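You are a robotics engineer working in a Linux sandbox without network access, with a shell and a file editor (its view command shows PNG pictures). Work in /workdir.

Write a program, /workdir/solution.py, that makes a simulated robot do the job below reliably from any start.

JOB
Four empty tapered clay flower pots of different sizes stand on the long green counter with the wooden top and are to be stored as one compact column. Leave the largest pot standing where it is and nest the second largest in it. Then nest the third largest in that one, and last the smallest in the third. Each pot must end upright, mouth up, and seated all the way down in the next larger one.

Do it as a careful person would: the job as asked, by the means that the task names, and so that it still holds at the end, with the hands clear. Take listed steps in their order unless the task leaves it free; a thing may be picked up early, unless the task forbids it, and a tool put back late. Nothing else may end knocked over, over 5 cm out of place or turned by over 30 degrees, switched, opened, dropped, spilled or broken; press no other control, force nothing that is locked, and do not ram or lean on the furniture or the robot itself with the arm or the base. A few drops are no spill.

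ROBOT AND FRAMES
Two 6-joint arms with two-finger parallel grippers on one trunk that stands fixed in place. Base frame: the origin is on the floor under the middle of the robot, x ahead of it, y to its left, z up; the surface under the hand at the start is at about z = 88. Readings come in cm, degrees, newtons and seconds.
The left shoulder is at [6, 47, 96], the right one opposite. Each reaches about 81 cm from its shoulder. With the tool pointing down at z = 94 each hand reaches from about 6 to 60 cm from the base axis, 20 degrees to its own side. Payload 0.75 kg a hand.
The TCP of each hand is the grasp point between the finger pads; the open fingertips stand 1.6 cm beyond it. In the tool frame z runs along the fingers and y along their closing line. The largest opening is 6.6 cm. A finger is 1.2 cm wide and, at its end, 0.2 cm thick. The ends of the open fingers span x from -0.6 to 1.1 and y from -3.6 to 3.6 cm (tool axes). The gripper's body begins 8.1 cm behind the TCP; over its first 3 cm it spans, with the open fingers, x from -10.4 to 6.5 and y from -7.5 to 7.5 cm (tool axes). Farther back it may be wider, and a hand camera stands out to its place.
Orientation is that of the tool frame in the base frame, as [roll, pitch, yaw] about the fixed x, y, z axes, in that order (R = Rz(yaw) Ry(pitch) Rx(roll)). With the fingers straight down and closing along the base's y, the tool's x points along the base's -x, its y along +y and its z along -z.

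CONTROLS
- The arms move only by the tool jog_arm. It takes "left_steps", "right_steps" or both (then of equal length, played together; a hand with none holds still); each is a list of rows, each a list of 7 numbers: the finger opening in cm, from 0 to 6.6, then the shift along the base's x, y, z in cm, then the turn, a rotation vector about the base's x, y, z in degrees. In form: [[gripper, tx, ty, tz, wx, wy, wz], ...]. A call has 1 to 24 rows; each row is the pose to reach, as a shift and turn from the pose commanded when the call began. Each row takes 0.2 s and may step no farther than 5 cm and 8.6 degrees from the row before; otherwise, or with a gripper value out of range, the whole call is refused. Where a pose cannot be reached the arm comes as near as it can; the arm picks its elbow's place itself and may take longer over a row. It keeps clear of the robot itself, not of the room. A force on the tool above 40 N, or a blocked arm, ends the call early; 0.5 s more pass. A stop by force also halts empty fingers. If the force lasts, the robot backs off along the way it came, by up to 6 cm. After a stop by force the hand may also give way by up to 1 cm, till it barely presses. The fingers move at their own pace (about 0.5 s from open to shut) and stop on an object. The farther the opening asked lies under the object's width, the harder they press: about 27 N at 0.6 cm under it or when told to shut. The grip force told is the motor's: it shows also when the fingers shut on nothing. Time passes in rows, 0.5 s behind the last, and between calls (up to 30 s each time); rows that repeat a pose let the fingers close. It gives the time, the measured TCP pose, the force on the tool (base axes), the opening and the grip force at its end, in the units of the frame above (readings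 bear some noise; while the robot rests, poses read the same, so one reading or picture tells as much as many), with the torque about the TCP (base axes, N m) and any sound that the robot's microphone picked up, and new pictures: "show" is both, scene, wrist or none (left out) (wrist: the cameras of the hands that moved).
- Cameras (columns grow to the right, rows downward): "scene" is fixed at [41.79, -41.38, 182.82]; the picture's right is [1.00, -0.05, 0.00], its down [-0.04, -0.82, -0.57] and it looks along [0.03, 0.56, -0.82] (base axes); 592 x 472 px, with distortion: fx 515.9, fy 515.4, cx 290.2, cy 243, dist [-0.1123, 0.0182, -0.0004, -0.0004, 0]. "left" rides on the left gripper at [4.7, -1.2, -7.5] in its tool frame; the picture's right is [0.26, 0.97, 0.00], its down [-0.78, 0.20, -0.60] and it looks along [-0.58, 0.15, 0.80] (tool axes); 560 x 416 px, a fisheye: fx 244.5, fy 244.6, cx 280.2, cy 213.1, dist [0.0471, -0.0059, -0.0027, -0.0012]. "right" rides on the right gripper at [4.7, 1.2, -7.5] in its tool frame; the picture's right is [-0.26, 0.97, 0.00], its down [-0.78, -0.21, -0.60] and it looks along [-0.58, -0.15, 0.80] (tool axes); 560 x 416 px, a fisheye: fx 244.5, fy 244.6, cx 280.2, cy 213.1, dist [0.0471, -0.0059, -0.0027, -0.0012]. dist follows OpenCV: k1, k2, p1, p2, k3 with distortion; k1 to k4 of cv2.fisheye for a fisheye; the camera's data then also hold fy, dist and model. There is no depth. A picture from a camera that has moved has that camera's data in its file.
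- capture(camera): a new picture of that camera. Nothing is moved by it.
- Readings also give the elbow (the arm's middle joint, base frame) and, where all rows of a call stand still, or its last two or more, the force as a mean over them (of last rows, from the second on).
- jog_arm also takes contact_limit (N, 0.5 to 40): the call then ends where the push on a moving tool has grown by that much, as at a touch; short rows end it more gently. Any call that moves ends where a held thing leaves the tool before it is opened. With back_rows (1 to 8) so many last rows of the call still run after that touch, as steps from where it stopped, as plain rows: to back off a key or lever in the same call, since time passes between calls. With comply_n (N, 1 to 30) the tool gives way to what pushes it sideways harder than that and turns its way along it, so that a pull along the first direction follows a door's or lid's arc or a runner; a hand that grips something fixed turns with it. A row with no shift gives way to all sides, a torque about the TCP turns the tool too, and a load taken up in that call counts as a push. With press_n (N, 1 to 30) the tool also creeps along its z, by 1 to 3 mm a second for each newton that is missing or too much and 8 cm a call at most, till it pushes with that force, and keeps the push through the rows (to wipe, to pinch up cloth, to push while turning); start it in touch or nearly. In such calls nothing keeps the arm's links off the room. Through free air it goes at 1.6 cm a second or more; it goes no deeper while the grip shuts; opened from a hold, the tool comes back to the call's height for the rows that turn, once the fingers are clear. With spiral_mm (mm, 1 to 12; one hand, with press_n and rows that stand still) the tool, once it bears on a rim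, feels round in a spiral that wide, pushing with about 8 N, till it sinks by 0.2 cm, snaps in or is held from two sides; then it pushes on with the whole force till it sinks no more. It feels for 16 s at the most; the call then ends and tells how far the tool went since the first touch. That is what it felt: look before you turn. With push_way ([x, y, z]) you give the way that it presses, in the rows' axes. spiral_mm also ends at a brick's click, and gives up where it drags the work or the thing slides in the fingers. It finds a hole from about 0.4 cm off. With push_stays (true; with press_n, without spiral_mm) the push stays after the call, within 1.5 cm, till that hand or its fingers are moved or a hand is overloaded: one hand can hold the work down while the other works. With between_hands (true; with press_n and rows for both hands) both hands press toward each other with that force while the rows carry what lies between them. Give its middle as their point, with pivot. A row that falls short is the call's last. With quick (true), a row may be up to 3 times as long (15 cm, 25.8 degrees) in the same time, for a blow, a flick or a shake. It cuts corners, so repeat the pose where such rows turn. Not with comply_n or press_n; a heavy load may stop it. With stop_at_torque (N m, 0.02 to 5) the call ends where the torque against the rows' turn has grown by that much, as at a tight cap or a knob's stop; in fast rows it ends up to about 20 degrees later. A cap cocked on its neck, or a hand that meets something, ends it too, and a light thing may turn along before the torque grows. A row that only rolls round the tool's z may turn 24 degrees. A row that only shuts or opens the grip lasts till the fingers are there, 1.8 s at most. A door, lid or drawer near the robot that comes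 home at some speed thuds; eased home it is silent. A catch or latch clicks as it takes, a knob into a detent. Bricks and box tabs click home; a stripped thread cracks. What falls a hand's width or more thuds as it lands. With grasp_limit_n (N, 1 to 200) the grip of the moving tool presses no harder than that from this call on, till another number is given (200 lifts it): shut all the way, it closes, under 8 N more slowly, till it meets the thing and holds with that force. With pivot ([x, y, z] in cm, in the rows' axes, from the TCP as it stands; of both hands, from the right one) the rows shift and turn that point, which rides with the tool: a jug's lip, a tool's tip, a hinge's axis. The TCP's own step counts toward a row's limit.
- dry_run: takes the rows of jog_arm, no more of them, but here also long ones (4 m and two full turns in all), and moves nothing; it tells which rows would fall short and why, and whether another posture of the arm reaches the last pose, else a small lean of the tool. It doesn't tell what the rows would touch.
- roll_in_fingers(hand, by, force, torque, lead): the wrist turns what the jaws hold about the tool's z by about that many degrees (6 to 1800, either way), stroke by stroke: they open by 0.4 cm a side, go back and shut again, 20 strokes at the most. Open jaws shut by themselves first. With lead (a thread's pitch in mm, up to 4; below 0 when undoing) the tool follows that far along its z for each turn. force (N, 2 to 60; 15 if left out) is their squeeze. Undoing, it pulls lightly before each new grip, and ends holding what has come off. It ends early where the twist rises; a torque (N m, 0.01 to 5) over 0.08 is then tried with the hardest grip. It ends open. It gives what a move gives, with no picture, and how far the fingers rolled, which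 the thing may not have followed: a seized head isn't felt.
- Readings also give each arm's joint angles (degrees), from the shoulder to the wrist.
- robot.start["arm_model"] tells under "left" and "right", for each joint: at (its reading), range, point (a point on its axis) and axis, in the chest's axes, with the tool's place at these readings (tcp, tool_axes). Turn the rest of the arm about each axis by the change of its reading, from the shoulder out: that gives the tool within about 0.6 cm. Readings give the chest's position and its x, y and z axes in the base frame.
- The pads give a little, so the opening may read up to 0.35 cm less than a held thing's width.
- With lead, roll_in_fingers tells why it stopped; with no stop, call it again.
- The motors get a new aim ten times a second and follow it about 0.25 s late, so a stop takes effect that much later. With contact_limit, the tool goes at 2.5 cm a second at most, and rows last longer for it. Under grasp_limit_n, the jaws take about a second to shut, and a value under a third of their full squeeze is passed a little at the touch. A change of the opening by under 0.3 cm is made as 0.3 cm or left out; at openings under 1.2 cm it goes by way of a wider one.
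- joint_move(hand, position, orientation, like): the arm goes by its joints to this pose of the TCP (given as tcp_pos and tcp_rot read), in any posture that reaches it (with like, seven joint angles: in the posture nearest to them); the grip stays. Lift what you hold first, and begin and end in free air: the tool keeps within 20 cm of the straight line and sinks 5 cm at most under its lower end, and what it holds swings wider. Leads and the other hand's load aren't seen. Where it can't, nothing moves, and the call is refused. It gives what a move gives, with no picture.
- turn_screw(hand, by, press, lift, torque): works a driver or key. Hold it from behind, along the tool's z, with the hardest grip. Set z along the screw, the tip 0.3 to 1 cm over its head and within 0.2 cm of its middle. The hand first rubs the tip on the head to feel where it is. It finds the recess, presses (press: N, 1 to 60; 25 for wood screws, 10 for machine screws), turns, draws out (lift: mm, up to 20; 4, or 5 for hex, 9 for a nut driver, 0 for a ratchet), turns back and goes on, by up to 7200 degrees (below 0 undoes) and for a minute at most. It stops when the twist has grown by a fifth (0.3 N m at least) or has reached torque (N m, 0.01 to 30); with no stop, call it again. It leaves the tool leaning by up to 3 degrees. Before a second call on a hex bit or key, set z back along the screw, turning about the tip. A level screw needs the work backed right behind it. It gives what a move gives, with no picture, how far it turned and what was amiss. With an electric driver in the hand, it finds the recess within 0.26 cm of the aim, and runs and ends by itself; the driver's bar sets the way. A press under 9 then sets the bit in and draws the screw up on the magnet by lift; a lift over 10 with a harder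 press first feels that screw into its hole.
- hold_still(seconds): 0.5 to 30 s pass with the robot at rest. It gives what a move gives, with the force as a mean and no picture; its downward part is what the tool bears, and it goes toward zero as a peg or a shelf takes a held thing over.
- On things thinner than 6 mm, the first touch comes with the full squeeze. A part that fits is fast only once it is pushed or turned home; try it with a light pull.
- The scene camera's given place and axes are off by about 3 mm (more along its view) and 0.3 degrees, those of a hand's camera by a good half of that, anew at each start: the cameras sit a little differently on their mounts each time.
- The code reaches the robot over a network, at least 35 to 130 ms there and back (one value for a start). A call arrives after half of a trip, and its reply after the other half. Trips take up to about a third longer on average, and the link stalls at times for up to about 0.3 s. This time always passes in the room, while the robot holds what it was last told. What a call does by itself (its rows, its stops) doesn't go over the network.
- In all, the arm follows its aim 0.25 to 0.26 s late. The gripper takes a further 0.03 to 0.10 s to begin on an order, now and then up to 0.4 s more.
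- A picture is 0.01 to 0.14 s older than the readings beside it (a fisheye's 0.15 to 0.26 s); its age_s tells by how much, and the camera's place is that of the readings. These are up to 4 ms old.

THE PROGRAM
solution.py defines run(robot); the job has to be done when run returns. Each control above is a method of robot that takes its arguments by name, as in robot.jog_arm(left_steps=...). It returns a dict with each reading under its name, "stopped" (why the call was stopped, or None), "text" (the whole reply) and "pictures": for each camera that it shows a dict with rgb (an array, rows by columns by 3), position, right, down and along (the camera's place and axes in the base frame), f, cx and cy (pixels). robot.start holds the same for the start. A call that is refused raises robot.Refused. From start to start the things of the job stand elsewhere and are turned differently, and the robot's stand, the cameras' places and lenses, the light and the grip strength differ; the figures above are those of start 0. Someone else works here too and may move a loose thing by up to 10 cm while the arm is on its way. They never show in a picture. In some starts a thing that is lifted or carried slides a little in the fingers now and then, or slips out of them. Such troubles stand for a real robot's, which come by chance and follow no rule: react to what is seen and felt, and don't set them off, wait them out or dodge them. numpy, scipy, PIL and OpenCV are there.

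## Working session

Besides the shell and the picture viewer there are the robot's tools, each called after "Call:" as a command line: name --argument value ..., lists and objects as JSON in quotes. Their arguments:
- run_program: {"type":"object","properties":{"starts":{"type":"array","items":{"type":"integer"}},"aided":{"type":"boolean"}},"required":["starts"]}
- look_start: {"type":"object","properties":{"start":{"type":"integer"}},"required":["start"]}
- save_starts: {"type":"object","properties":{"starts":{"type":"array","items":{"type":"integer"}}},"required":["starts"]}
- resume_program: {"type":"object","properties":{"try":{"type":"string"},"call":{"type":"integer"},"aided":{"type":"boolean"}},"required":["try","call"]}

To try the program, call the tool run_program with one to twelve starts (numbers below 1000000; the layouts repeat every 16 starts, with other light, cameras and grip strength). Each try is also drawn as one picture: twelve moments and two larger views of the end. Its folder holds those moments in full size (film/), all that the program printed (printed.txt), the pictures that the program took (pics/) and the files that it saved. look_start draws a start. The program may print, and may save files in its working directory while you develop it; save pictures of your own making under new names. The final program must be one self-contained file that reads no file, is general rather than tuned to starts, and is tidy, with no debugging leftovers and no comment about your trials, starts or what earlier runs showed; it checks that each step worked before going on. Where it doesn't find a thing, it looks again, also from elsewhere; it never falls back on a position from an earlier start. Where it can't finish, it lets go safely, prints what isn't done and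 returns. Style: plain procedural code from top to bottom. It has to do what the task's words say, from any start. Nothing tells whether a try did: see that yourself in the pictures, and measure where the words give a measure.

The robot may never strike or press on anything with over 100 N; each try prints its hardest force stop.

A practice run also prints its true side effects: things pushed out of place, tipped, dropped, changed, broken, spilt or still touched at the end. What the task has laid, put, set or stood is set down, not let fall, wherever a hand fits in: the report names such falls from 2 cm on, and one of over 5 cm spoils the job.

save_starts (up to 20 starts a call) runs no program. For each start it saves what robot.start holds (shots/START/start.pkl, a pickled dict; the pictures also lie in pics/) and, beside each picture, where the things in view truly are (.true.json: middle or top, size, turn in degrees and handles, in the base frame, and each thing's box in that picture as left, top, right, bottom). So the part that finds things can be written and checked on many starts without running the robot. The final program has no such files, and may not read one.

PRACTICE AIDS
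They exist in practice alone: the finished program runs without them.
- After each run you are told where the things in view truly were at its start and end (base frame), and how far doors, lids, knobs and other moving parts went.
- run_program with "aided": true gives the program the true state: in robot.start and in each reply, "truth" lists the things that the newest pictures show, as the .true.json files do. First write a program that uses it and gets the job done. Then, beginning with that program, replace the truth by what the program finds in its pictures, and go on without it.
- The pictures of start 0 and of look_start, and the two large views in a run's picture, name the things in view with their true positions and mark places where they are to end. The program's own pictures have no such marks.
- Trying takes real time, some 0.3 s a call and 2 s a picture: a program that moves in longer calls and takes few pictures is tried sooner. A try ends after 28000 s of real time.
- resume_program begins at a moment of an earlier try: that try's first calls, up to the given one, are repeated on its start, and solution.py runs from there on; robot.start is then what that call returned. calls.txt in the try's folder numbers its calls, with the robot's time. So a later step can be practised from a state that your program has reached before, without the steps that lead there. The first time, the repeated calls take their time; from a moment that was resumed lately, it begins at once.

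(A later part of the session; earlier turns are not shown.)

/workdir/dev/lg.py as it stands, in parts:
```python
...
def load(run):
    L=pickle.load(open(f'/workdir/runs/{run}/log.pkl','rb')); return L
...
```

```bash
cd /workdir && cat src/f_steps.py; cat dev/x_debug.py; cat dev/tr.sh dev/seg.sh dev/sm.py
```

```text
# ---------------------------------------------------------------- looking

def park(state, hand):
    """Take a hand out of the way, if it is not there yet."""
    if gap(read_pose(state, hand)[0], PARKING[hand]) > 5:
        travel(state, hand, (PARKING[hand], tilted(np.eye(3)[0], 15)))


def look_from(state, hand, position, heading, tilt):
    """A picture of the hand's camera from a pose, with the other hand parked and the fingers wide apart."""
    park(state, HANDS[hand == "left"])
    set_fingers(state, hand, WIDE)
    travel(state, hand, (np.array(position, float), tilted(unit(np.array(heading, float)), tilt)))
    return hand_view(state, hand)


def survey_fixtures(state):
    """Find the wall mill and its glass, near which a pot may stand."""
    position, best = [46, -25, 116], 0.33
    for _ in range(3):
        view = look_from(state, "right", position, [1, 0, 0], 65)
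        mill, score = find_mill(view)
        if score > best:
            glass, glass_score = find_glass(view, mill)
            beneath = [*glass[:2], 4, 0, 97] if glass_score > 0.3 else [*mill[:2], 7, 0, 97]
            best, state["fixtures"] = score, np.vstack([MILL + [*mill[:2], 0, 0, 0], beneath])
        if best > 0.5:
            return
        position = [np.clip(mill[0] - 29, 40, 50), np.clip(mill[1] - 3, -45, -12), 116]


def search(state, sizes):
    """Look for pots with the scene camera, then with the arms out of its way, then with the hands' cameras."""
    stations = [("scene",), ("parked",), ("right", [30, -25, 118], [1, 0.4, 0], 10), ("left", [30, 15, 118], [1, -0.5, 0], 10),
                ("right", [42, -28, 114], [1, 0, 0], 20), ("right", [24, -10, 118], [1, 1, 0], 0)]
    for station in stations:
        missing = [size for size in sizes if size not in state["pots"]]
        if not missing:
            return True
        if station[0] == "parked":
            for hand in HANDS:
                park(state, hand)
        view = look_from(state, *station) if station[0] in HANDS else scene_view(state)
        for size, pot in standing_pots(view, missing).items():
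            state["pots"][size] = standing(size, pot["mouth"])
    return all(size in state["pots"] for size in sizes)


def sight(state, hand, view, size, doubt, in_front=()):
    """Measure a pot on the counter in a hand's picture, and by its known axis the hand's lean; tells whether it is there."""
    pot = state["pots"][size]
    fit = refit(view, pot, (doubt, min(doubt, 1.5)), 3 + doubt, open_to(view, in_front))
    if fit["match"] < 0.55 or fit["support"] < 18 or angle(fit["axis"], pot["axis"]) > 3 + 2.5 * doubt:
        return False
    trust = np.clip(fit["support"] / 100, 0, 0.8)
    position, rotation = read_pose(state, hand)
    correction = align(fit["axis"], trust * pot["axis"] + (1 - trust) * fit["axis"])
    state["lean"][hand] = rotation.T @ correction @ rotation @ state["lean"][hand]
    mouth = position + correction @ (fit["mouth"] - position)
    if in_front and doubt < 2:
        mouth[2] = (mouth[2] + 2 * pot["mouth"][2]) / 3
    state["pots"][size] = make_pot(size, mouth, pot["axis"])
    return True


def follow(state, hand, view):
    """Measure how the pot sits in the fingers now; tells whether it is seen there."""
    if state["reading"][hand + "_opening"] < 0.22:
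        let_go(state, hand)
        return False
    pose = hand_pose(state, hand)
    expected = carried(state["held"], pose)
    mask = open_against(view, expected, state["pots"][LARGEST])
    over_column = gap(expected["mouth"], state["pots"][LARGEST]["mouth"]) < 4
    if over_column and fit_pot(view, expected, expected, (0.01, 0.01, 0.1), mask, (4,))["match"] > 0.45:
        return True
    for doubt, lean in ((0.4, 3),) if over_column else ((0.5, 6), (1.5, 16)):
        fit = refit(view, expected, (doubt, doubt), lean, mask)
        if fit["match"] > (0.75 if over_column else 0.6):
            state["held"] = in_tool(fit, pose)
            return True
    return False


def look_into_column(state, hand, size):
    """How far a pot's rim lies above the next larger one in the column; None if it is not seen there."""
    set_fingers(state, hand, READY)
    for back in (0, 3, -2):
        mouth = state["pots"][LARGEST]["mouth"]
        heading = unit(level(mouth - SHOULDER[hand]))
        rotations = [tilted(turn(aside * UP) @ heading, tilt) for tilt in range(15, 61, 5) for aside in span(30, 15)]
        poses = [(mouth - rotation @ [3, 0, 9 + back], rotation) for rotation in rotations]
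        costs = awkwardness(hand, poses, [(0, 0)], obstacles(state, [LARGEST])) + [10 * pose[1][2, 2] for pose in poses]
        travel(state, hand, poses[np.argmin(costs)])
        view = hand_view(state, hand)
        mask = open_to(view)
        outline = refit(view, state["pots"][LARGEST], (2.0, 1.0), 4, mask)
        column = fit_pot(view, outline, outline, (0.5, 0.5, 0.7), mask, (3, 2, 2, 2), True)
        rise, score = find_rim(view, mask, column, state["rims"], size)
        sight(state, hand, view, LARGEST, 2.0)
        if outline["match"] > 0.55 and score > 0.43:
            return rise
    return None


# ---------------------------------------------------------------- the steps

def close_in(state, hand, size, pose_at):
    """Bring the open fingers down to a pot, with a look before each move; tells whether they are there."""
    planned = state["pots"][size]
    if not travel(state, hand, withdrawn(pose_at(), *APPROACH[0])):
        return False
    for station, doubt in zip(APPROACH[1:], (3.5, 1.4)):
        if not sight(state, hand, hand_view(state, hand), size, doubt) or gap(state["pots"][size]["mouth"], planned["mouth"]) > 3.5:
            return False
        reach(state, hand, [withdrawn(pose_at(), *station)], step=1.2)
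    return True


def adjust(state, hand, size, pose_at, doubt):
    """Look and correct until the hand is at its pose on a pot; tells whether it is."""
    for tries_left in range(3, -1, -1):
        if not sight(state, hand, hand_view(state, hand), size, doubt):
            return False
        (position, rotation), goal, doubt = hand_pose(state, hand), pose_at(), 0.7
        miss = goal[0] - position
        if not tries_left or abs(miss[2]) < 0.15 and np.linalg.norm(miss) < 0.35 and angle(rotation[:, 1], goal[1][:, 1]) < 4:
            break
        reach(state, hand, [goal], 0.15, 1.0)
    return np.linalg.norm(miss) < 0.7


def back_off(state, hand, lift=4.5):
    pose = hand_pose(state, hand)
    reach(state, hand, [shifted(pose, 2 * UP), withdrawn(pose, 0.5, lift, 4)], 1.0, 1.0)


def pinch(state, move, on_flat, force):
    """Shut the fingers on a pot's collar, if asked on a flat of it; tells whether they hold it.

    A pinch near a flat turns the pot square to the pads. On a corner it does not, so the hand then moves round the pot.
    """
    hand, held, heading = move["hand"], move["held"], move["pick_heading"]
    size, state["origin"] = held["size"], None
    park(state, HANDS[hand == "left"])
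    set_fingers(state, hand, READY)

    def pose_at(aside=0):
        return holding(held, state["pots"][size], turn(aside * UP) @ heading)

    if close_in(state, hand, size, pose_at):
        asides = span(24, 2)
        costs = awkwardness(hand, [pose_at(aside) for aside in asides], [(0, 0)], obstacles(state, [size]))
        aside, doubt, misfit = 0, 0.7, 0
        for tries_left in range(6 if on_flat else 0, -1, -1):
            if not adjust(state, hand, size, lambda: pose_at(aside), doubt):
                break
            state["origin"] = state["origin"] or state["pots"][size]
            width = set_fingers(state, hand, SHUT, force)
            if 0.22 < width < (FLAT if tries_left else 1.4):
                return True
            set_fingers(state, hand, READY)
            if width > 0.22:
                apart = np.abs((asides - aside + FLAT_TO_FLAT / 2) % FLAT_TO_FLAT - FLAT_TO_FLAT / 2)
                misfit = 0.4 * misfit + (apart - min((width - 0.4) / 0.018, 19)) ** 2
                aside, doubt = asides[np.argmin(misfit + costs)], 1.4
    back_off(state, hand)
    del state["pots"][size]
    return False


def let_go(state, hand):
    """Loosen the fingers and draw them up from the pot."""
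    set_fingers(state, hand, LOOSE)
    state["held"] = None
    back_off(state, hand)


def feel_flat(state):
    """Feel which way the flats of the largest pot run, and leave it at its place."""
    for _ in range(3):
        if not search(state, [LARGEST]):
            return
        move = plan_pinch(state)
        if pinch(state, move, True, LIGHTLY):
            hand = move["hand"]
            set_fingers(state, hand, SHUT)
            if sight(state, hand, hand_view(state, hand), LARGEST, 1.4) and gap(state["origin"]["mouth"], state["pots"][LARGEST]["mouth"]) > 0.8:
                back = level(state["origin"]["mouth"] - state["pots"][LARGEST]["mouth"])
                drive(state, hand, [shifted(hand_pose(state, hand), back)], 0.4, free=False)
                sight(state, hand, hand_view(state, hand), LARGEST, 1.4)
            state["flat"] = unit(np.cross(hand_pose(state, hand)[1][:, 1], UP))
            let_go(state, hand)
            return


def pick(state, move):
    """Pinch a pot's collar and lift it; tells whether the hand holds it."""
    hand = move["hand"]
    if not pinch(state, move, move["nesting"], FIRMLY):
        return False
    state["held"] = in_tool(state["pots"].pop(move["held"]["size"]), hand_pose(state, hand))
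    reach(state, hand, [shifted(hand_pose(state, hand), 2.2 * UP)], 0.8, 0.8)
    follow(state, hand, hand_view(state, hand))
    return state["held"] is not None


def set_down(state, hand, goal):
    """Stand the held pot on the counter."""
    size = goal["size"]
    heading = best_heading(hand, state["held"], goal, APPROACH, obstacles(state))[1]
    travel(state, hand, shifted(holding(state["held"], goal, heading), 2.2 * UP), state["held"])
    follow(state, hand, hand_view(state, hand))
    if state["held"]:
        pose = holding(state["held"], goal, heading)
        reach(state, hand, [shifted(pose, 0.8 * UP)], 0.4, 1.0)
        drive(state, hand, [shifted(pose, -0.5 * UP)], 0.4, free=False)
        state["pots"][size] = standing(size, carried(state["held"], hand_pose(state, hand))["mouth"])
        let_go(state, hand)


def lower_into_column(state, move):
    """Carry the held pot to the column, lower it as far as the fingers go and let it go; tells whether it got over the column."""
    hand, side, size, heading = move["hand"], move["side"], state["held"]["size"], move["put_heading"]
    stations = entry(state, size)

    def seat():
        return holding(state["held"], in_column(state, size), heading)

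    def check(doubt):
        view = hand_view(state, hand)
        follow(state, hand, view)
        return state["held"] and sight(state, hand, view, LARGEST, doubt, [carried(state["held"], hand_pose(state, hand))])

    aside = -side * unit(level(seat()[1][:, 1]))
    travel(state, hand, shifted(withdrawn(seat(), 9, stations[0][1], 5), (3 + size / 2) * aside), state["held"])
    if not check(3.5):
        return False
    reach(state, hand, [withdrawn(seat(), *stations[0])], 0.4, 1.2)
    for before, station in zip(stations, stations[1:]):
        check(1.4)
        if state["held"] is None:
            return True
        reach(state, hand, [withdrawn(seat(), *before), withdrawn(seat(), *station)], 0.3, 1.0)
    check(0.8)
    if state["held"]:
        drive(state, hand, [shifted(seat(), max(finger_room(state, seat(), LOOSE), 0) * UP)], 0.4, free=False)
        let_go(state, hand)
    return True


def settle(state, hand, size):
    """Check that a pot lies in the column, and how deep; tells whether it is in the column."""
    outer = state["rims"][SIZES[SIZES.index(size) - 1]]
    rise = look_into_column(state, hand, size)
    if rise is None:
        return False
    seated = rise < (SEATED[size] + CAUGHT[size]) / 2
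    if not seated:
        print(f"Not done: the pot of {size:.0f} cm is in the column, but not all the way down.")
    state["rims"][size] = outer + (SEATED if seated else CAUGHT)[size]
    return True


def nest(state, size):
    """Bring one pot into the column, trying anew after whatever goes wrong; tells whether it is there."""
    for _ in range(8):
        if not search(state, [LARGEST, size]):
            return False
        move = plan_move(state, size)
        if move is None:
            return False
        if not pick(state, move):
            continue
        if not move["nesting"]:
            set_down(state, move["hand"], move["goal"])
            continue
        if lower_into_column(state, move) and settle(state, move["hand"], size):
            return True
        if state["held"]:
            set_down(state, move["hand"], standing(size, state["origin"]["mouth"]))
            del state["pots"][LARGEST]
    return False


def run(robot):
    state = {"robot": robot, "reading": robot.start, "pots": {}, "rims": {LARGEST: 0.0}, "flat": None, "held": None,
             "fixtures": np.zeros((0, 5)), "aim": {}, "play": {hand: (-PLAY, PLAY) for hand in HANDS}, "lean": {hand: np.eye(3) for hand in HANDS}, "opening": {hand: WIDE for hand in HANDS}}
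    search(state, SIZES)
    survey_fixtures(state)
    feel_flat(state)
    for index, size in enumerate(SIZES[1:], 1):
        if not nest(state, size):
            print("Not done: the pots of", ", ".join(f"{rest:.0f} cm" for rest in SIZES[index:]), "are not nested.")
            break
    for hand in HANDS:
        park(state, hand)
import pickle as _pickle, sys as _sys, traceback as _tb, time as _time
_LOG=[]; _ST={}; _TXT=[]
def _p(*a): _TXT.append(' '.join(str(x) for x in a))
def _f(v,n=1): return '['+' '.join(f'{x:.{n}f}' for x in v)+']'
def _where():
    f=_sys._getframe(2); o=[]
    while f and len(o)<3:
        if not f.f_code.co_name.startswith('_') : o.append(f.f_code.co_name)
        f=f.f_back
    return '<'.join(o)
def _truth(T):
    o=''
    for t in sorted([t for t in T or [] if t['name']=='clay pot' and 'centre' in t],key=lambda t:-t['size'][0]): o+=f" {t['size'][0]:.0f}:{_f(t['centre'])}t{t.get('tilt')}y{t['yaw']:.0f}"
    return o
def _rel(D):
    P={round(t['size'][0]):t for t in _ST['robot'].truth or [] if t['name']=='clay pot' and 'centre' in t}
    if 11 not in P or D not in P: return ''
    d=np.array(P[D]['centre'])-P[11]['centre']+(.45*D-4.95)*UP
    return f" true {_f(d)} col {_f(P[11]['centre'][:2])}y{P[11]['yaw']:.0f} t{P[D]['tilt']} dyaw {(P[D]['yaw']-P[11]['yaw']+22.5)%45-22.5:.0f}"
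class _Robot:
    def __init__(s,r): s.r=r; s.start=r.start; s.Refused=r.Refused; s.n=0; s.truth=None
    def __getattr__(s,name):
        def call(**k):
            o=getattr(s.r,name)(**k); s.n+=1; s.truth=o.get('truth') or s.truth
            if name!='capture':
                h='left' if 'left_steps' in k else 'right'
                _LOG.append(('call',s.n,name,k,{a:b for a,b in o.items() if a not in('pictures','truth')}))
                if o['stopped'] or 'out of reach' in o['text']: _p(f'#{s.n} STOP',o['stopped'],'|',o['text'][o['text'].find('chest axes'):].split('\n',1)[-1][:160].replace('\n',' '),_where())
            return o
        return call
_mv=make_view
def make_view(shot,*a):
    v=_mv(shot,*a); v['id']=len(_LOG); r=_ST['robot']
    _LOG.append(('view',r.n,{k:x for k,x in shot.items()},a,r.truth,_where())); _p(f"#{r.n} view {v['id']} {_where()}",f'tcp {_f(a[0][0])} open {a[2]}' if a else '',_truth(r.truth)); return v
_rf=refit
def refit(view,pot,doubt,lean,mask,rim_only=False):
    t=_time.time(); f=_rf(view,pot,doubt,lean,mask)
    _LOG.append(('fit',view['id'],pot,doubt,lean,np.packbits(mask>0),rim_only,f,_where()))
    _p(f"     fit {pot['size']:.0f} {_where()} at {_f(f['mouth'],2)} d {_f(f['mouth']-pot['mouth'],2)} ax {_f(np.degrees(f['axis'][:2]))} m {f['match']:.2f} n {f['support']:.0f} {_time.time()-t:.1f}s"); return f
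def _wrap(name,show):
    g=globals()[name]
    def _w(*a,**k):
        o=g(*a,**k); m=show(o,*a,**k)
        if m: _p(f"#{_ST['robot'].n} {name}:",m)
        return o
    globals()[name]=_w
_wrap('plan_move',lambda m,s,D:'none' if m is None else f"{D} {m['hand']} t{m['tilt']} s{m['side']} c{m['cost']:.0f} h{_az(m['pick_heading'])}>{_az(m['put_heading'])} nest {m['nesting']} goal {_f(m['goal']['mouth'])}")
_wrap('find_mill',lambda o,v:f'{_f(o[0])} {o[1]:.2f}')
_wrap('find_glass',lambda o,v,m:f'{_f(o[0][:2])} {o[1]:.2f}')
_wrap('standing_pots',lambda o,*a:' '.join(f"{D:.0f}:{_f(p['mouth'][:2])}{p['score']:.2f}" for D,p in o.items()) or 'none')
_fr=finger_room
_wrap('finger_room',lambda o,s,p,w:f'{o:.2f}' if w>1 else '')
_wrap('look_into_column',lambda o,s,h,D:f'{D} '+('none' if o is None else f'{o:.2f}')+_rel(D))
_wrap('find_rim',lambda o,*a:_f(o,2))
_az=lambda w:f'{np.degrees(np.arctan2(w[1],w[0])):.0f}'
_wrap('plan_pinch',lambda m,s:f"{m['hand']} c{m['cost']:.0f} t{angle(UP,-m['held']['axis']):.0f} h{_az(m['pick_heading'])}")
_dr=drive
def drive(s,h,path,step=2.5,free=True):
    p0=hand_pose(s,h)[0]; o=_dr(s,h,path,step,free); m=hand_pose(s,h)[0]-path[-1][0]
    _LOG.append(('drive',_ST['robot'].n,h,path[-1][0]-p0,m,s['play'][h],free,_where()))
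    if not free: _p(f"#{_ST['robot'].n} touch: miss {_f(m)} F {_f(s['reading'][h+'_contact_force'],0)} {_where()}")
    return o
_wrap('adjust',lambda o,*a:'' if o else 'False')
_wrap('follow',lambda o,*a:'' if o else 'False')
_wrap('sight',lambda o,*a:'' if o else 'False')
_wrap('reach',lambda o,s,h,path,*a,**k:'' if o else f"failed miss {_f(hand_pose(s,h)[0]-path[-1][0])} {_where()}")
_wrap('travel',lambda o,*a:'' if o else 'failed')
_wrap('set_fingers',lambda o,s,h,w,f=200:f"{w} f{f} -> {s['reading'][h+'_opening']} lean {_f(turn_between(np.eye(3),s['lean'][h]))} az {_az(np.cross(hand_pose(s,h)[1][:,1],UP))}" if w<2 else '')
for _n in ('pinch','pick','close_in','settle','nest'): _wrap(_n,lambda o,*a:str(o))
_run=run
def run(robot):
    _ST['robot']=_Robot(robot)
    try: _run(_ST['robot'])
    except Exception: print(_tb.format_exc()[-600:]); _p(_tb.format_exc())
    finally:
        T=robot.capture(camera='scene').get('truth'); _p('END',_truth(T))
        for e in _LOG:
            if e[0]=='view': e[2]['rgb']=cv2.imencode('.png',e[2]['rgb'])[1]
        _pickle.dump(_LOG,open('log.pkl','wb')); open('trace.txt','w').write('\n'.join(_TXT)+'\n')
#!/bin/bash
for r in "$@"; do echo "== $r"; grep -v ' view ' /workdir/runs/$r/trace.txt | grep -E "STOP|failed|False|none|plan_move|look_into_column:|plan_pinch|touch:|Error|set_fingers: 0" | sed -E 's/set_fingers: 0.0 f[0-9]+ -> ([0-9.]+) .* az /w\1@/; s/<lower_into_column|<nest|<run//g' | cut -c1-150 | awk '/ w[0-9.]+@/{printf "%s ",$2; n=1; next} {if(n)print ""; n=0; print}'; done
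#!/bin/bash
# seg.sh RUN from to
awk -v a=$2 -v b=$3 '/^#/{n=substr($1,2)+0} n>=a&&n<=b' /workdir/runs/$1/trace.txt | sed -E 's/hand_view<//; s/<lower_into_column|<nest|<run|<settle|<squeeze_home//g' | cut -c1-${4:-150}
import pickle,sys,glob,re,numpy as np
for f in sorted(sum([glob.glob(f'/workdir/runs/{a}*/log.pkl') for a in sys.argv[1:]],[]),key=lambda f:(f.split('/')[-2][:3],int(f.split('start')[1].split('/')[0]))):
    L=pickle.load(open(f,'rb')); r=f.split('/')[-2]; T=open(f.replace('log.pkl','trace.txt')).read(); P={}; P0={}; jumps=[]
    for e in L:
        if e[0]=='view' and e[4]:
            for t in e[4]:
                if t['name']=='clay pot' and 'centre' in t: D=round(t['size'][0]); P[D]=t; P0.setdefault(D,t)
    z=' '.join(f"{D}:{P[D]['centre'][2]:.1f}"+('' if np.hypot(*(np.array(P[D]['centre'])-P[11]['centre'])[:2])<1 else '(out t%s)'%P[D]['tilt']) for D in(9,7,6) if D in P) if 11 in P else ''
    mv=f"{np.hypot(*(np.array(P[11]['centre'])-P0[11]['centre'])[:2]):.1f}cm {(P[11]['yaw']-P0[11]['yaw']+180)%360-180:.0f}deg" if 11 in P else ''
    c=lambda s:len(re.findall(s,T))
    ev={k:c(v) for k,v in dict(slip='left the tool;.*\|',force='force on the tool passed.*\|',reach='out of reach',sightF='sight: False',followF='follow: False',travelF='travel: failed',pinchF='pinch: False',none=r'column: \S+ none',err='Traceback').items() if c(v)}
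    print(r,f"L{int(r.split('start')[1])%16}",z,'col',mv,'pinches',c(r'set_fingers: 0.0'),'moves',c('plan_move'),ev or '',open(f.replace('log.pkl','printed.txt')).read().strip()[:80].replace('\n',' '))
```

```bash
cd /workdir && python dev/sm.py 019; dev/tr.sh 019_start14 019_start18; ls runs | tail -12; ls runs/019_start14
```

```text
019_start2 L2 9:92.9 7:92.6 6:93.9 col 0.8cm 9deg pinches 8 moves 3  
019_start9 L9 9:92.9 7:92.6 6:94.0 col 0.6cm -3deg pinches 9 moves 4  
019_start10 L10 9:92.9 7:92.6 6:93.9 col 0.5cm -7deg pinches 13 moves 5 {'sightF': 1} 
019_start11 L11 9:92.9 7:92.6 6:94.0 col 0.2cm -10deg pinches 8 moves 3 {'slip': 1, 'followF': 1} 
019_start12 L12 9:92.9 7:92.6 6:94.0 col 0.2cm -11deg pinches 8 moves 3  
019_start14 L14 9:91.6(out t78) 7:91.1(out t0) 6:90.7(out t0) col 0.3cm 10deg pinches 3 moves 1 {'slip': 1, 'followF': 1, 'travelF': 1} Not done: the pots of 9 cm, 7 cm, 6 cm are not nested.
019_start15 L15 9:92.9 7:92.6 6:94.0 col 0.2cm -7deg pinches 10 moves 4 {'slip': 1, 'followF': 1, 'travelF': 1} 
019_start16 L0 9:92.9 7:92.6 6:93.9 col 0.7cm -8deg pinches 8 moves 4  
019_start17 L1 9:92.9 7:92.6 6:93.9 col 0.6cm -1deg pinches 9 moves 3  
019_start18 L2 9:92.9 7:90.8(out t78) 6:90.7(out t0) col 0.4cm -2deg pinches 8 moves 9 {'slip': 1, 'sightF': 8, 'followF': 1, 'travelF': 1, 'pinchF': 7} Not done: the pots of 7 cm, 6 cm are not nested.
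== 019_start14
#4 plan_pinch: right c9 t24 h78
w0.45@78 w0.42@78 
#15 touch: miss [-0.1 0.4 -0.0] F [-2 2 -0] feel_flat
#18 plan_move: 9.0 left t45 s-1 c16 h-48>-57 nest True goal [48.1 -5.0 98.6]
w0.48@-48 
#34 STOP stopped in row 8 (left hand): the held thing left the tool; the commanded pose is now the measured one | stopped in row 8 (left hand): the he
#34 reach: failed miss [-0.1 -0.2 0.3] travel
#34 travel: failed
#37 follow: False
#38 standing_pots: none
#41 standing_pots: none
#44 standing_pots: none
#48 standing_pots: none
#53 standing_pots: none
#56 standing_pots: none
#56 nest: False
== 019_start18
#13 plan_pinch: right c12 t30 h66
w0.72@66 w0.6@48 w0.46@82 w0.42@82 
#46 plan_move: 9.0 right t33 s-1 c21 h42>37 nest True goal [53.9 -8.4 98.9]
w0.73@42 w0.4@24 
#71 sight: False
#77 touch: miss [0.0 -0.0 -0.0] F [-13 -9 -7] lower_into_column
#82 look_into_column: 9.0 -0.87 true [0.1 0.0 -0.9] col [53.5 -7.9]y16 t0 dyaw 0
#82 plan_move: 7.0 right t33 s-1 c12 h48>37 nest True goal [54.1 -8.5 97.1]
#86 sight: False
#86 close_in: False
#87 pinch: False
#87 pick: False
#88 standing_pots: none
#91 plan_move: 7.0 right t30 s1 c39 h30>37 nest True goal [54.1 -8.5 97.1]
w0.7@30 w0.38@46 
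#114 STOP stopped in row 9 (right hand): the held thing left the tool; the commanded pose is now the measured one | heard: thud stopped in row 9 (righ
#114 reach: failed miss [8.6 -16.4 5.0] travel
#114 travel: failed
#117 follow: False
#118 standing_pots: none
#121 standing_pots: none
#124 standing_pots: none
#128 standing_pots: none
#132 plan_move: 7.0 right t30 s-1 c11 h-0>37 nest True goal [54.1 -8.5 97.1]
#135 sight: False
#135 close_in: False
#136 pinch: False
#136 pick: False
#137 standing_pots: none
#140 standing_pots: none
#143 standing_pots: none
#148 standing_pots: none
#153 plan_move: 7.0 right t30 s-1 c11 h-0>37 nest True goal [54.1 -8.5 97.1]
#156 sight: False
#156 close_in: False
#157 pinch: False
#157 pick: False
#158 standing_pots: none
#160 standing_pots: none
#163 standing_pots: none
#167 standing_pots: none
#172 plan_move: 7.0 right t30 s-1 c11 h-0>37 nest True goal [54.1 -8.5 97.1]
#175 sight: False
#175 close_in: False
#176 pinch: False
#176 pick: False
#177 standing_pots: none
#179 standing_pots: none
#182 standing_pots: none
#186 standing_pots: none
#191 plan_move: 7.0 right t30 s-1 c11 h-0>37 nest True goal [54.1 -8.5 97.1]
#194 sight: False
#194 close_in: False
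#195 pinch: False
#195 pick: False
#196 standing_pots: none
#198 standing_pots: none
#201 standing_pots: none
#205 standing_pots: none
#209 standing_pots: none
#212 plan_move: 7.0 right t30 s-1 c11 h-0>37 nest True goal [54.1 -8.5 97.1]
#215 sight: False
#215 close_in: False
#216 pinch: False
#216 pick: False
#217 standing_pots: none
#220 standing_pots: none
#223 standing_pots: none
#227 standing_pots: none
#231 plan_move: 7.0 right t30 s-1 c11 h-0>37 nest True goal [54.1 -8.5 97.1]
#234 sight: False
#234 close_in: False
#235 pinch: False
#235 pick: False
#235 nest: False
018_start7
018_start8
019_start10
019_start11
019_start12
019_start14
019_start15
019_start16
019_start17
019_start18
019_start2
019_start9
calls.txt
film
film.png
log.pkl
pics
printed.txt
solution.py
trace.txt/workdir/dev/sm.py:11: SyntaxWarning: invalid escape sequence '\|'
  ev={k:c(v) for k,v in dict(slip='left the tool;.*\|',force='force on the tool passed.*\|',reach='out of reach',sightF='sight: False',followF='follow: False',travelF='travel: failed',pinchF='pinch: False',none=r'column: \S+ none',err='Traceback').items() if c(v)}
/workdir/dev/sm.py:11: SyntaxWarning: invalid escape sequence '\|'
  ev={k:c(v) for k,v in dict(slip='left the tool;.*\|',force='force on the tool passed.*\|',reach='out of reach',sightF='sight: False',followF='follow: False',travelF='travel: failed',pinchF='pinch: False',none=r'column: \S+ none',err='Traceback').items() if c(v)}
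```

```bash
cd /workdir && sed -i "s/slip='left the tool;.\*\\\\|'/slip=r'STOP[^|]*left the tool'/; s/force='force on the tool passed.\*\\\\|'/force=r'STOP[^|]*force on the tool passed'/" dev/sm.py && python dev/sm.py 019_start14; dev/seg.sh 019_start14 18 37 200; echo; dev/seg.sh 019_start18 82 117 200; for r in 019_start11 019_start15; do dev/tr.sh $r; done
```

```text
019_start14 L14 9:91.6(out t78) 7:91.1(out t0) 6:90.7(out t0) col 0.3cm 10deg pinches 3 moves 1 {'slip': 1, 'followF': 1, 'travelF': 1} Not done: the pots of 9 cm, 7 cm, 6 cm are not nested.
#18 plan_move: 9.0 left t45 s-1 c16 h-48>-57 nest True goal [48.1 -5.0 98.6]
#24 view 38 close_in<pinch tcp [35.2 12.2 102.2] open 3.0  11:[47.9 -4.2 92.9]t0y99 9:[43.5 9.3 92.0]t0y173 7:[54.1 -21.8 91.1]t0y129 6:[29.8 -22.5 90.7]t0y175
     fit 9 sight<close_in<pinch at [43.98 9.08 95.78] d [0.48 -0.43 -0.32] ax [1.4 0.4] m 0.94 n 80 0.1s
#27 view 44 close_in<pinch tcp [40.7 6.6 99.9] open 3.0  11:[47.9 -4.2 92.9]t0y99 9:[43.5 9.3 92.0]t0y173 7:[54.1 -21.8 91.1]t0y129 6:[29.8 -22.5 90.7]t0y175
     fit 9 sight<close_in<pinch at [43.95 9.03 95.94] d [-0.15 -0.08 0.00] ax [-0.2 -0.5] m 0.89 n 93 0.1s
#28 close_in: True
#29 view 48 adjust<pinch tcp [40.5 6.7 96.7] open 3.0  11:[47.9 -4.2 92.9]t0y99 9:[43.5 9.3 92.0]t0y173 7:[54.1 -21.8 91.1]t0y129 6:[29.8 -22.5 90.7]t0y175
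     fit 9 sight<adjust<pinch at [43.97 9.06 95.95] d [0.03 0.06 0.03] ax [0.5 -0.2] m 0.81 n 71 0.1s
#30 set_fingers: 0.0 f200 -> 0.48 lean [-0.6 -1.1 0.6] az -48
#30 pinch: True
#33 view 55 pick tcp [40.4 6.6 99.1] open 0.45  11:[47.9 -4.2 92.9]t0y99 9:[44.0 8.3 94.5]t3y157 7:[54.1 -21.8 91.1]t0y129 6:[29.8 -22.5 90.7]t0y175
     fit 9 follow<pick at [44.44 8.21 98.49] d [0.47 -0.78 0.08] ax [-1.8 2.3] m 0.97 n 58 0.1s
#33 pick: True
#34 STOP stopped in row 8 (left hand): the held thing left the tool; the commanded pose is now the measured one | stopped in row 8 (left hand): the held thing left the tool; the commanded pose is now 
#34 reach: failed miss [-0.1 -0.2 0.3] travel
#34 travel: failed
#35 view 59 check tcp [45.1 5.4 109.1] open 0.0  11:[47.9 -4.3 92.9]t0y100 9:[44.1 8.4 91.6]t77y153 7:[54.1 -21.8 91.1]t0y129 6:[29.8 -22.5 90.7]t0y175
#36 set_fingers: 1.3 f200 -> 1.3 lean [-0.6 -1.1 0.6] az -57
#37 follow: False

#82 view 140 look_into_column tcp [51.9 -9.8 106.7] open 3.0  11:[53.5 -7.9 92.9]t0y16 9:[53.6 -7.9 92.9]t0y106 7:[65.6 -35.4 91.1]t0y-61 6:[47.5 -32.4 90.7]t0y107
     fit 11 look_into_column at [54.17 -8.54 97.30] d [0.13 -0.33 -0.04] ax [-0.4 0.2] m 0.88 n 86 0.1s
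#82 find_rim: [-0.87 0.82]
     fit 11 sight<look_into_column at [54.16 -8.54 97.29] d [0.13 -0.33 -0.05] ax [-0.7 0.2] m 0.89 n 87 0.1s
#82 look_into_column: 9.0 -0.87 true [0.1 0.0 -0.9] col [53.5 -7.9]y16 t0 dyaw 0
#82 settle: True
#82 nest: True
#82 plan_move: 7.0 right t33 s-1 c12 h48>37 nest True goal [54.1 -8.5 97.1]
#86 view 148 close_in<pinch tcp [31.7 2.1 100.2] open 3.0  11:[53.5 -7.9 92.9]t0y16 9:[53.6 -7.9 92.9]t0y106 7:[65.6 -35.4 91.1]t0y-61 6:[47.5 -32.4 90.7]t0y107
     fit 7 sight<close_in<pinch at [31.59 8.51 94.49] d [-2.56 -1.20 0.19] ax [0.7 0.2] m 0.22 n 16 0.2s
#86 sight: False
#86 close_in: False
#87 pinch: False
#87 pick: False
#88 view 152 scene_view<search   11:[53.5 -7.9 92.9]t0y16 9:[53.6 -7.9 92.9]t0y106 7:[65.6 -35.4 91.1]t0y-61 6:[47.5 -32.4 90.7]t0y107
#88 standing_pots: none
#91 view 157 scene_view<search   9:[53.6 -7.9 92.9]t0y106 7:[65.6 -35.4 91.1]t0y-61 6:[47.5 -32.4 90.7]t0y107
#91 standing_pots: 7:[66.0 -35.5]0.85
#91 plan_move: 7.0 right t30 s1 c39 h30>37 nest True goal [54.1 -8.5 97.1]
#94 view 161 close_in<pinch tcp [57.9 -36.5 100.0] open 3.0  11:[53.5 -7.9 92.9]t0y16 9:[53.6 -7.9 92.9]t0y106 7:[65.6 -35.4 91.1]t0y-61 6:[47.5 -32.4 90.7]t0y107
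     fit 7 sight<close_in<pinch at [66.31 -35.71 93.84] d [0.35 -0.20 -0.46] ax [1.3 -0.8] m 0.94 n 48 0.1s
#97 view 167 close_in<pinch tcp [64.6 -33.2 98.3] open 3.0  11:[53.5 -7.9 92.9]t0y16 9:[53.6 -7.9 92.9]t0y106 7:[65.6 -35.4 91.1]t0y-61 6:[47.5 -32.4 90.7]t0y107
     fit 7 sight<close_in<pinch at [65.86 -35.84 94.09] d [-0.52 -0.09 0.16] ax [-0.4 -0.5] m 0.91 n 103 0.1s
#99 close_in: True
#100 view 173 adjust<pinch tcp [64.0 -33.1 95.0] open 3.0  11:[53.5 -7.9 92.9]t0y16 9:[53.6 -7.9 92.9]t0y106 7:[65.6 -35.4 91.1]t0y-61 6:[47.5 -32.4 90.7]t0y107
     fit 7 sight<adjust<pinch at [65.86 -35.94 94.08] d [0.02 -0.08 -0.02] ax [-0.2 -0.6] m 0.92 n 90 0.1s
#103 view 179 adjust<pinch tcp [63.9 -33.4 95.2] open 3.0  11:[53.5 -7.9 92.9]t0y16 9:[53.6 -7.9 92.9]t0y106 7:[65.6 -35.4 91.1]t0y-61 6:[47.5 -32.4 90.7]t0y107
     fit 7 sight<adjust<pinch at [65.87 -35.95 94.08] d [0.01 0.00 -0.02] ax [0.2 -0.2] m 0.93 n 92 0.1s
#104 set_fingers: 0.0 f200 -> 0.7 lean [2.8 -1.3 -1.6] az 30
#106 view 183 adjust<pinch tcp [63.9 -33.3 95.2] open 2.99  11:[53.5 -7.9 92.9]t0y16 9:[53.6 -7.9 92.9]t0y106 7:[65.6 -35.6 91.1]t0y-65 6:[47.5 -32.4 90.7]t0y107
     fit 7 sight<adjust<pinch at [65.85 -36.18 94.10] d [-0.02 -0.22 0.01] ax [0.0 -0.2] m 0.93 n 92 0.1s
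#110 view 191 adjust<pinch tcp [63.3 -34.2 95.3] open 2.99  11:[53.5 -7.9 92.9]t0y16 9:[53.6 -7.9 92.9]t0y106 7:[65.6 -35.6 91.1]t0y-65 6:[47.5 -32.4 90.7]t0y107
     fit 7 sight<adjust<pinch at [65.94 -36.00 94.27] d [0.09 0.18 0.16] ax [-0.3 -0.7] m 0.91 n 91 0.1s
#111 set_fingers: 0.0 f200 -> 0.38 lean [3.1 -0.7 -1.8] az 46
#111 pinch: True
#113 view 196 pick tcp [63.4 -34.2 97.4] open 0.38  11:[53.5 -7.9 92.9]t0y16 9:[53.6 -7.9 92.9]t0y106 7:[65.8 -35.6 93.2]t0y-65 6:[47.5 -32.4 90.7]t0y107
     fit 7 follow<pick at [66.10 -36.06 96.35] d [0.01 -0.06 0.06] ax [0.2 -0.8] m 0.77 n 55 0.2s
#113 pick: True
#114 STOP stopped in row 9 (right hand): the held thing left the tool; the commanded pose is now the measured one | heard: thud stopped in row 9 (right hand): the held thing left the tool; the command
#114 reach: failed miss [8.6 -16.4 5.0] travel
#114 travel: failed
#115 view 200 check tcp [57.0 -33.1 112.0] open 0.0  11:[53.5 -7.9 92.9]t0y16 9:[53.6 -7.9 92.9]t0y106 7:[52.0 -39.4 90.8]t77y43 6:[47.5 -32.4 90.7]t0y107
#116 set_fingers: 1.3 f200 -> 1.3 lean [3.1 -0.7 -1.8] az 43
#117 follow: False
== 019_start11
#7 plan_pinch: left c14 t39 h-24
w0.45@-24 w0.42@-24 
#24 touch: miss [0.0 0.1 0.0] F [-7 8 0] feel_flat
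#27 plan_move: 9.0 left t36 s1 c14 h-48>-24 nest True goal [52.5 2.4 99.5]
w0.72@-48 w0.4@-66 
#58 touch: miss [0.1 -0.2 -0.6] F [1 -1 -4] lower_into_column
#63 look_into_column: 9.0 -0.87 true [0.0 0.0 -0.9] col [52.9 3.1]y1 t0 dyaw 0
#63 plan_move: 7.0 right t48 s1 c18 h30>66 nest True goal [53.2 2.3 98.3]
w0.82@30 w0.4@48 
#101 touch: miss [0.1 0.1 -0.5] F [1 3 -4] lower_into_column
#106 look_into_column: 7.0 -1.25 true [0.0 0.0 -2.1] col [52.8 3.1]y1 t0 dyaw 0
#106 plan_move: 6.0 left t33 s1 c12 h-48>-24 nest True goal [52.3 4.2 96.6]
w0.72@-48 w0.38@-66 
#141 STOP stopped in row 8 (left hand): the held thing left the tool; the commanded pose is now the measured one | stopped in row 8 (left hand): the h
#141 reach: failed miss [-0.0 0.0 -0.2] lower_into_column
#144 follow: False
#147 look_into_column: 6.0 0.90 true [0.0 0.0 -1.2] col [52.8 3.1]y1 t0 dyaw 0
== 019_start15
#4 plan_pinch: right c7 t21 h36
w0.45@36 w0.42@36 
#16 touch: miss [0.2 -0.2 0.0] F [2 -1 1] feel_flat
#19 plan_move: 9.0 right t27 s-1 c10 h42>36 nest True goal [46.1 -12.5 98.9]
w0.42@42 
#32 STOP stopped in row 6 (right hand): the held thing left the tool; the commanded pose is now the measured one | stopped in row 6 (right hand): the 
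#32 reach: failed miss [-1.3 9.0 -9.0] travel
#32 travel: failed
#35 follow: False
#36 plan_move: 9.0 right t21 s1 c7 h60>36 nest True goal [46.1 -12.5 98.9]
w0.63@60 w0.66@72 w0.73@44 w0.42@62 
#89 touch: miss [0.2 0.1 -0.1] F [4 3 -1] lower_into_column
#96 look_into_column: 9.0 -0.97 true [0.0 0.0 -0.9] col [45.7 -12.3]y-30 t0 dyaw 0
#96 plan_move: 7.0 right t48 s1 c18 h36>36 nest True goal [46.8 -12.2 97.3]
w0.38@36 
#126 touch: miss [0.0 0.2 0.3] F [5 8 1] lower_into_column
#131 look_into_column: 7.0 -1.50 true [0.0 0.0 -2.1] col [45.7 -12.3]y-30 t0 dyaw 0
#131 plan_move: 6.0 right t21 s-1 c7 h42>36 nest True goal [46.2 -12.4 96.1]
w0.7@42 w0.38@58 
#168 touch: miss [0.1 -0.0 0.3] F [-1 -2 2] lower_into_column
#173 look_into_column: 6.0 0.80 true [0.0 0.0 -1.2] col [45.7 -12.3]y-30 t0 dyaw 0
```

View /workdir/runs/019_start14/film.png

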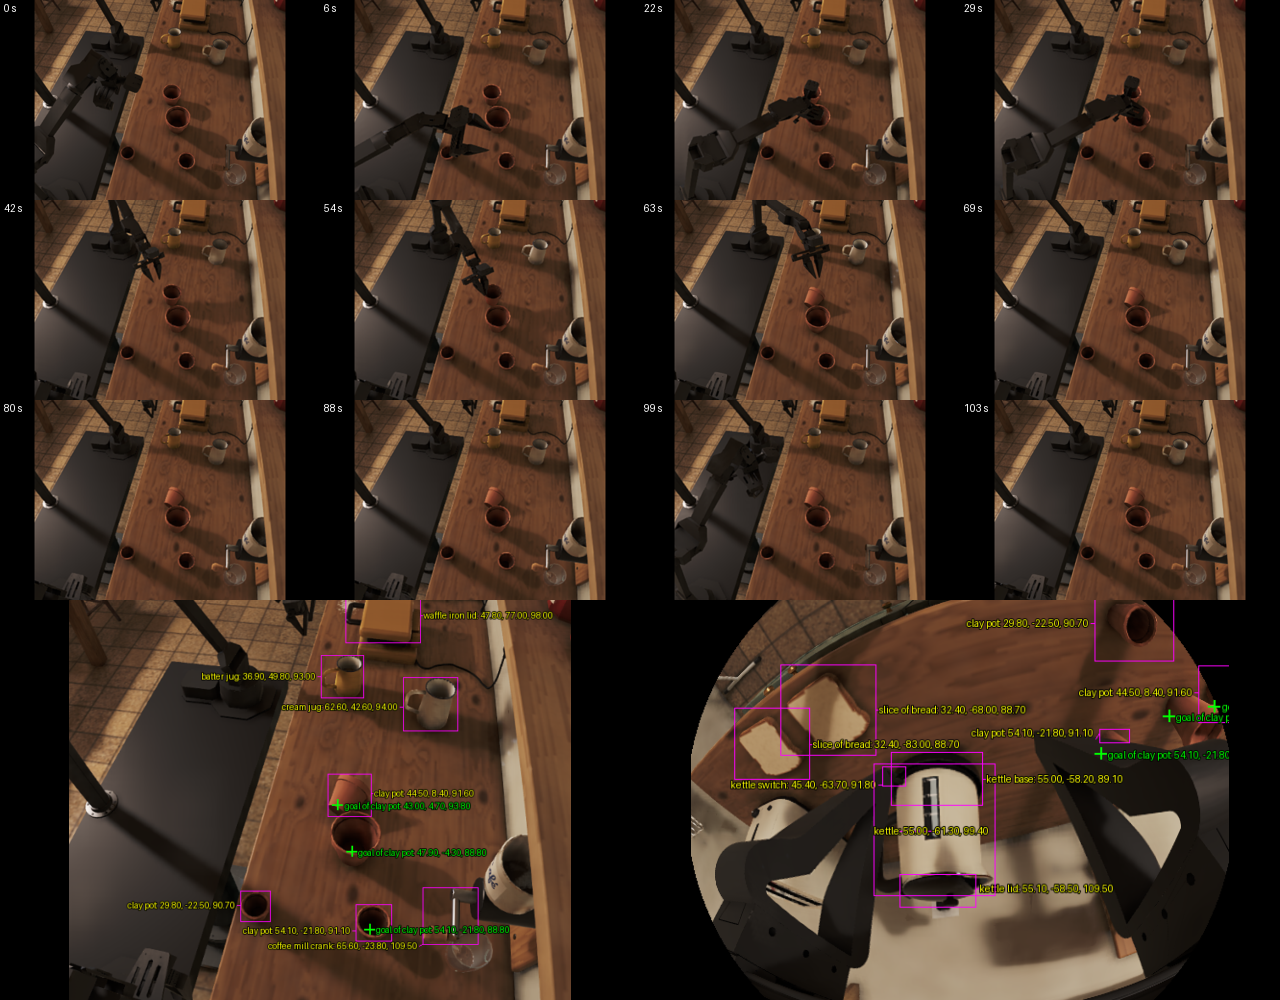

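```bash
cd /workdir && cat build.py; sed -n 28,38p runs/019_start14/calls.txt | cut -c1-260; echo; sed -n 26,36p runs/019_start15/calls.txt | cut -c1-200; cat dev/x_depth.py | head -60; grep -n "left the tool" runs/01[0-9]*/trace.txt | cut -c1-110
```

```text
import glob,sys
src=''.join(open(f).read() for f in sorted(glob.glob('/workdir/src/[a-y]_*.py')))
for extra in sys.argv[1:]: src+='\n\n'+open(extra).read()
compile(src,'solution.py','exec')
open('/workdir/solution.py','w').write(src); print(len(src.splitlines()),'lines')
28 50.5 s jog_arm
29 50.5 s capture
30 52.0 s jog_arm
31 53.9 s jog_arm
32 55.7 s jog_arm
33 55.7 s capture
34 58.4 s jog_arm
35 58.5 s capture
36 60.3 s jog_arm
37 62.6 s jog_arm
38 62.7 s capture

26 42.0 s jog_arm
27 42.1 s capture
28 43.5 s jog_arm
29 45.5 s jog_arm
30 47.5 s jog_arm
31 47.6 s capture
32 50.0 s jog_arm
33 50.1 s capture
34 51.5 s jog_arm
35 53.9 s jog_arm
36 53.9 s capture
def _t(robot,hand,size):
    for t in robot.capture(camera=hand).get('truth') or []:
        if t['name']=='clay pot' and 'centre' in t and abs(t['size'][0]-size)<.1: return t
def run(robot):
    state = {"robot": robot, "reading": robot.start, "pots": {}, "rims": {LARGEST: 0.0}, "held": None, "fixtures": np.zeros((0, 5)),
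             "aim": {}, "lean": {hand: np.eye(3) for hand in HANDS}, "opening": {hand: WIDE for hand in HANDS}}
    search(state, SIZES); hand='right'
    park(state,'left'); set_fingers(state,hand,READY)
    for size,tilt,side in ((7.,24,-1),(7.,45,1),(6.,24,1),(6.,45,-1)):
        G={'d':.5}
        def held():
            PINCH_DEPTH[size]=G['d']; return pinched(size,tilt,side)
        G['h']=best_heading(hand,held(),state['pots'][size],APPROACH,obstacles(state,[size]))[1]
        pose=lambda: holding(held(),state['pots'][size],G['h'])
        close_in(state,hand,size,pose); o=f'{size} t{tilt} s{side}:'
        for d in (.4,.7,1.0,1.3,1.7):
            G['d']=d; t=_t(robot,hand,size); az=np.degrees(np.arctan2(G['h'][1],G['h'][0]))
            G['h']=turn(((t['yaw']-az)%45-22.5)*UP)@G['h']
            adjust(state,hand,size,pose,1.4)
            P=hand_pose(state,hand); z=(P[0]+P[1]@FINGERTIP-state['pots'][size]['mouth'])[2]
            w=set_fingers(state,hand,SHUT); t=_t(robot,hand,size); az=np.degrees(np.arctan2(P[1][1,1],P[1][0,1]))
            o+=f" [{-z:.1f} {w} {(t['yaw']-az)%45-22.5:.0f} t{t['tilt']}]"; set_fingers(state,hand,READY)
        print(o); rise(state,hand,7)
runs/018_start2/trace.txt:41:#42 STOP stopped in row 8 (right hand): the held thing left the tool; the command
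runs/019_start11/trace.txt:136:#141 STOP stopped in row 8 (left hand): the held thing left the tool; the comma
runs/019_start14/trace.txt:36:#34 STOP stopped in row 8 (left hand): the held thing left the tool; the command
runs/019_start15/trace.txt:36:#32 STOP stopped in row 6 (right hand): the held thing left the tool; the comman
runs/019_start18/trace.txt:108:#114 STOP stopped in row 9 (right hand): the held thing left the tool; the comm
```

```bash
cd /workdir && for p in 008 009 010 011 012 013 014 015 016 017 018 019; do d=$(ls -d runs/${p}_* 2>/dev/null| head -1); [ -z "$d" ] && continue; echo "$p starts: $(ls -d runs/${p}_* | sed 's/.*start//' | tr '\n' ' ') picks $(cat runs/${p}_*/trace.txt 2>/dev/null | grep -c 'pick: True') $(grep -h -m1 '^PINCH_DEPTH\|^FINGER_DEPTH\|^DEPTH' $d/solution.py)"; done; python - <<'E'
import pickle
L=pickle.load(open('/workdir/runs/019_start14/log.pkl','rb'))
for e in L:
    if e[0]=='call' and e[1] in(34,): print(e[3]); print(e[4]['text'][:1500])
E
```

```text
008 starts: 0 8  picks 2 PINCH_DEPTH = {9.0: 1.0, 7.0: 0.85, 6.0: 0.9}
009 starts: 0 13 3 8  picks 19 PINCH_DEPTH = {9.0: 1.0, 7.0: 0.85, 6.0: 0.9}
010 starts: 8  picks 0 PINCH_DEPTH = {9.0: 1.0, 7.0: 0.85, 6.0: 0.9}
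011 starts: 13 3 6 8  picks 8 PINCH_DEPTH = {9.0: 1.0, 7.0: 0.85, 6.0: 0.9}
012 starts: 8  picks 0 PINCH_DEPTH = {9.0: 1.0, 7.0: 0.85, 6.0: 0.9}
013 starts: 8  picks 0 PINCH_DEPTH = {9.0: 1.0, 7.0: 0.85, 6.0: 0.9}
014 starts: 13 3 6 8  picks 10 PINCH_DEPTH = {9.0: 1.15, 7.0: 1.0, 6.0: 0.9}
015 starts: 0 13 8  picks 0 PINCH_DEPTH = {9.0: 1.15, 7.0: 1.0, 6.0: 0.9}
016 starts: 0 1 13 3 6 8  picks 19 PINCH_DEPTH = {11.0: 1.2, 9.0: 1.15, 7.0: 1.0, 6.0: 0.9}
017 starts: 1 13 8  picks 0 PINCH_DEPTH = {11.0: 1.2, 9.0: 1.15, 7.0: 1.0, 6.0: 0.9}
018 starts: 0 2 4 5 7 8  picks 19 PINCH_DEPTH = {11.0: 1.1, 9.0: 0.95, 7.0: 0.7, 6.0: 0.7}
019 starts: 10 11 12 14 15 16 17 18 2 9  picks 32 PINCH_DEPTH = {11.0: 1.1, 9.0: 0.95, 7.0: 0.7, 6.0: 0.7}
{'left_steps': [[0.0, 0.9890611832270437, 0.3395456104968648, 2.344267971059921, -0.8857046554764605, -0.8276573129497647, -1.4432447145450178], [0.0, 1.9925182896511018, 0.646423267297104, 3.7906187076293207, -1.1072127297378354, -1.0920630334364283, -2.891174029310817], [0.0, 2.833525553514008, 0.22802171958013773, 3.9424829381551234, -0.22426734848787053, -0.15418539968641404, -4.398111477613593], [0.0, 3.553447560649147, -0.06278110703664197, 5.645441084611477, -0.4978830439945537, -0.3883474877796824, -5.903789472543909], [0.0, 4.199058124519752, -0.5685917580441302, 7.338045636211092, -0.7689494680712171, -0.6274203179167865, -7.415561188685142], [0.0, 4.844943233475767, -1.0737318807882357, 9.030320244724791, -1.0393472798407644, -0.8673511354327397, -8.926558281745763], [0.0, 4.844943233475767, -1.0737318807882357, 9.030320244724791, -1.0393472798407628, -0.8673511354327391, -8.926558281745764], [0.0, 4.844943233475767, -1.0737318807882357, 9.030320244724791, -1.0393472798407628, -0.8673511354327391, -8.926558281745764], [0.0, 4.844943233475767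, -1.0737318807882357, 9.030320244724791, -1.0393472798407628, -0.8673511354327391, -8.926558281745764], [0.0, 4.70199234741041, -0.9643168230598551, 9.81093397247784, -1.5576738326474402, -1.518714844301657, -8.92314381615187]]}
clock: 58.4
left_tcp_pos: [45.08, 5.39, 109.14]
left_tcp_rot: [-179.3, 47.0, 123.5]
left_contact_force: [1.3, -0.8, 1.5]
left_ft_torque: [0.11, 0.12, 0.0]
left_opening: 0.0
left_grip_force: 26.0
left_joint angles: [43.2, 13.6, 0.0, 78.3, 15.3, 43.1, -20.5]
left_elbow: [15.4, 38.2, 123.81]
right_tcp_pos: [28.26, -46.95, 113.89]
right_tcp_rot: [177.0, 13.3, 178.7]
right_contact_force: [1.0, -0.3, 1.7]
right_ft_torque: [0.05, 0.23, 0.01]
right_opening: 1.33
right_grip_force: 0.0
right_joint angles: [-2.9, -32.3, 0.0, 105.3, 3.3, 93.8, -1.3]
right_elbow: [-5.01, -46.49, 124.47]
left joints allow a turn about the tool's z of: [150.0, -190.0]
chest position: [-0.01, -0.01, 96.0]
chest axes: [[1.0, 0.0, 0.0], [0.0, 1.0, 0.0], [0.0, 0.0, 1.0]]
stopped in row 8 (left hand): the held thing left the tool; the commanded pose is now the measured one
```

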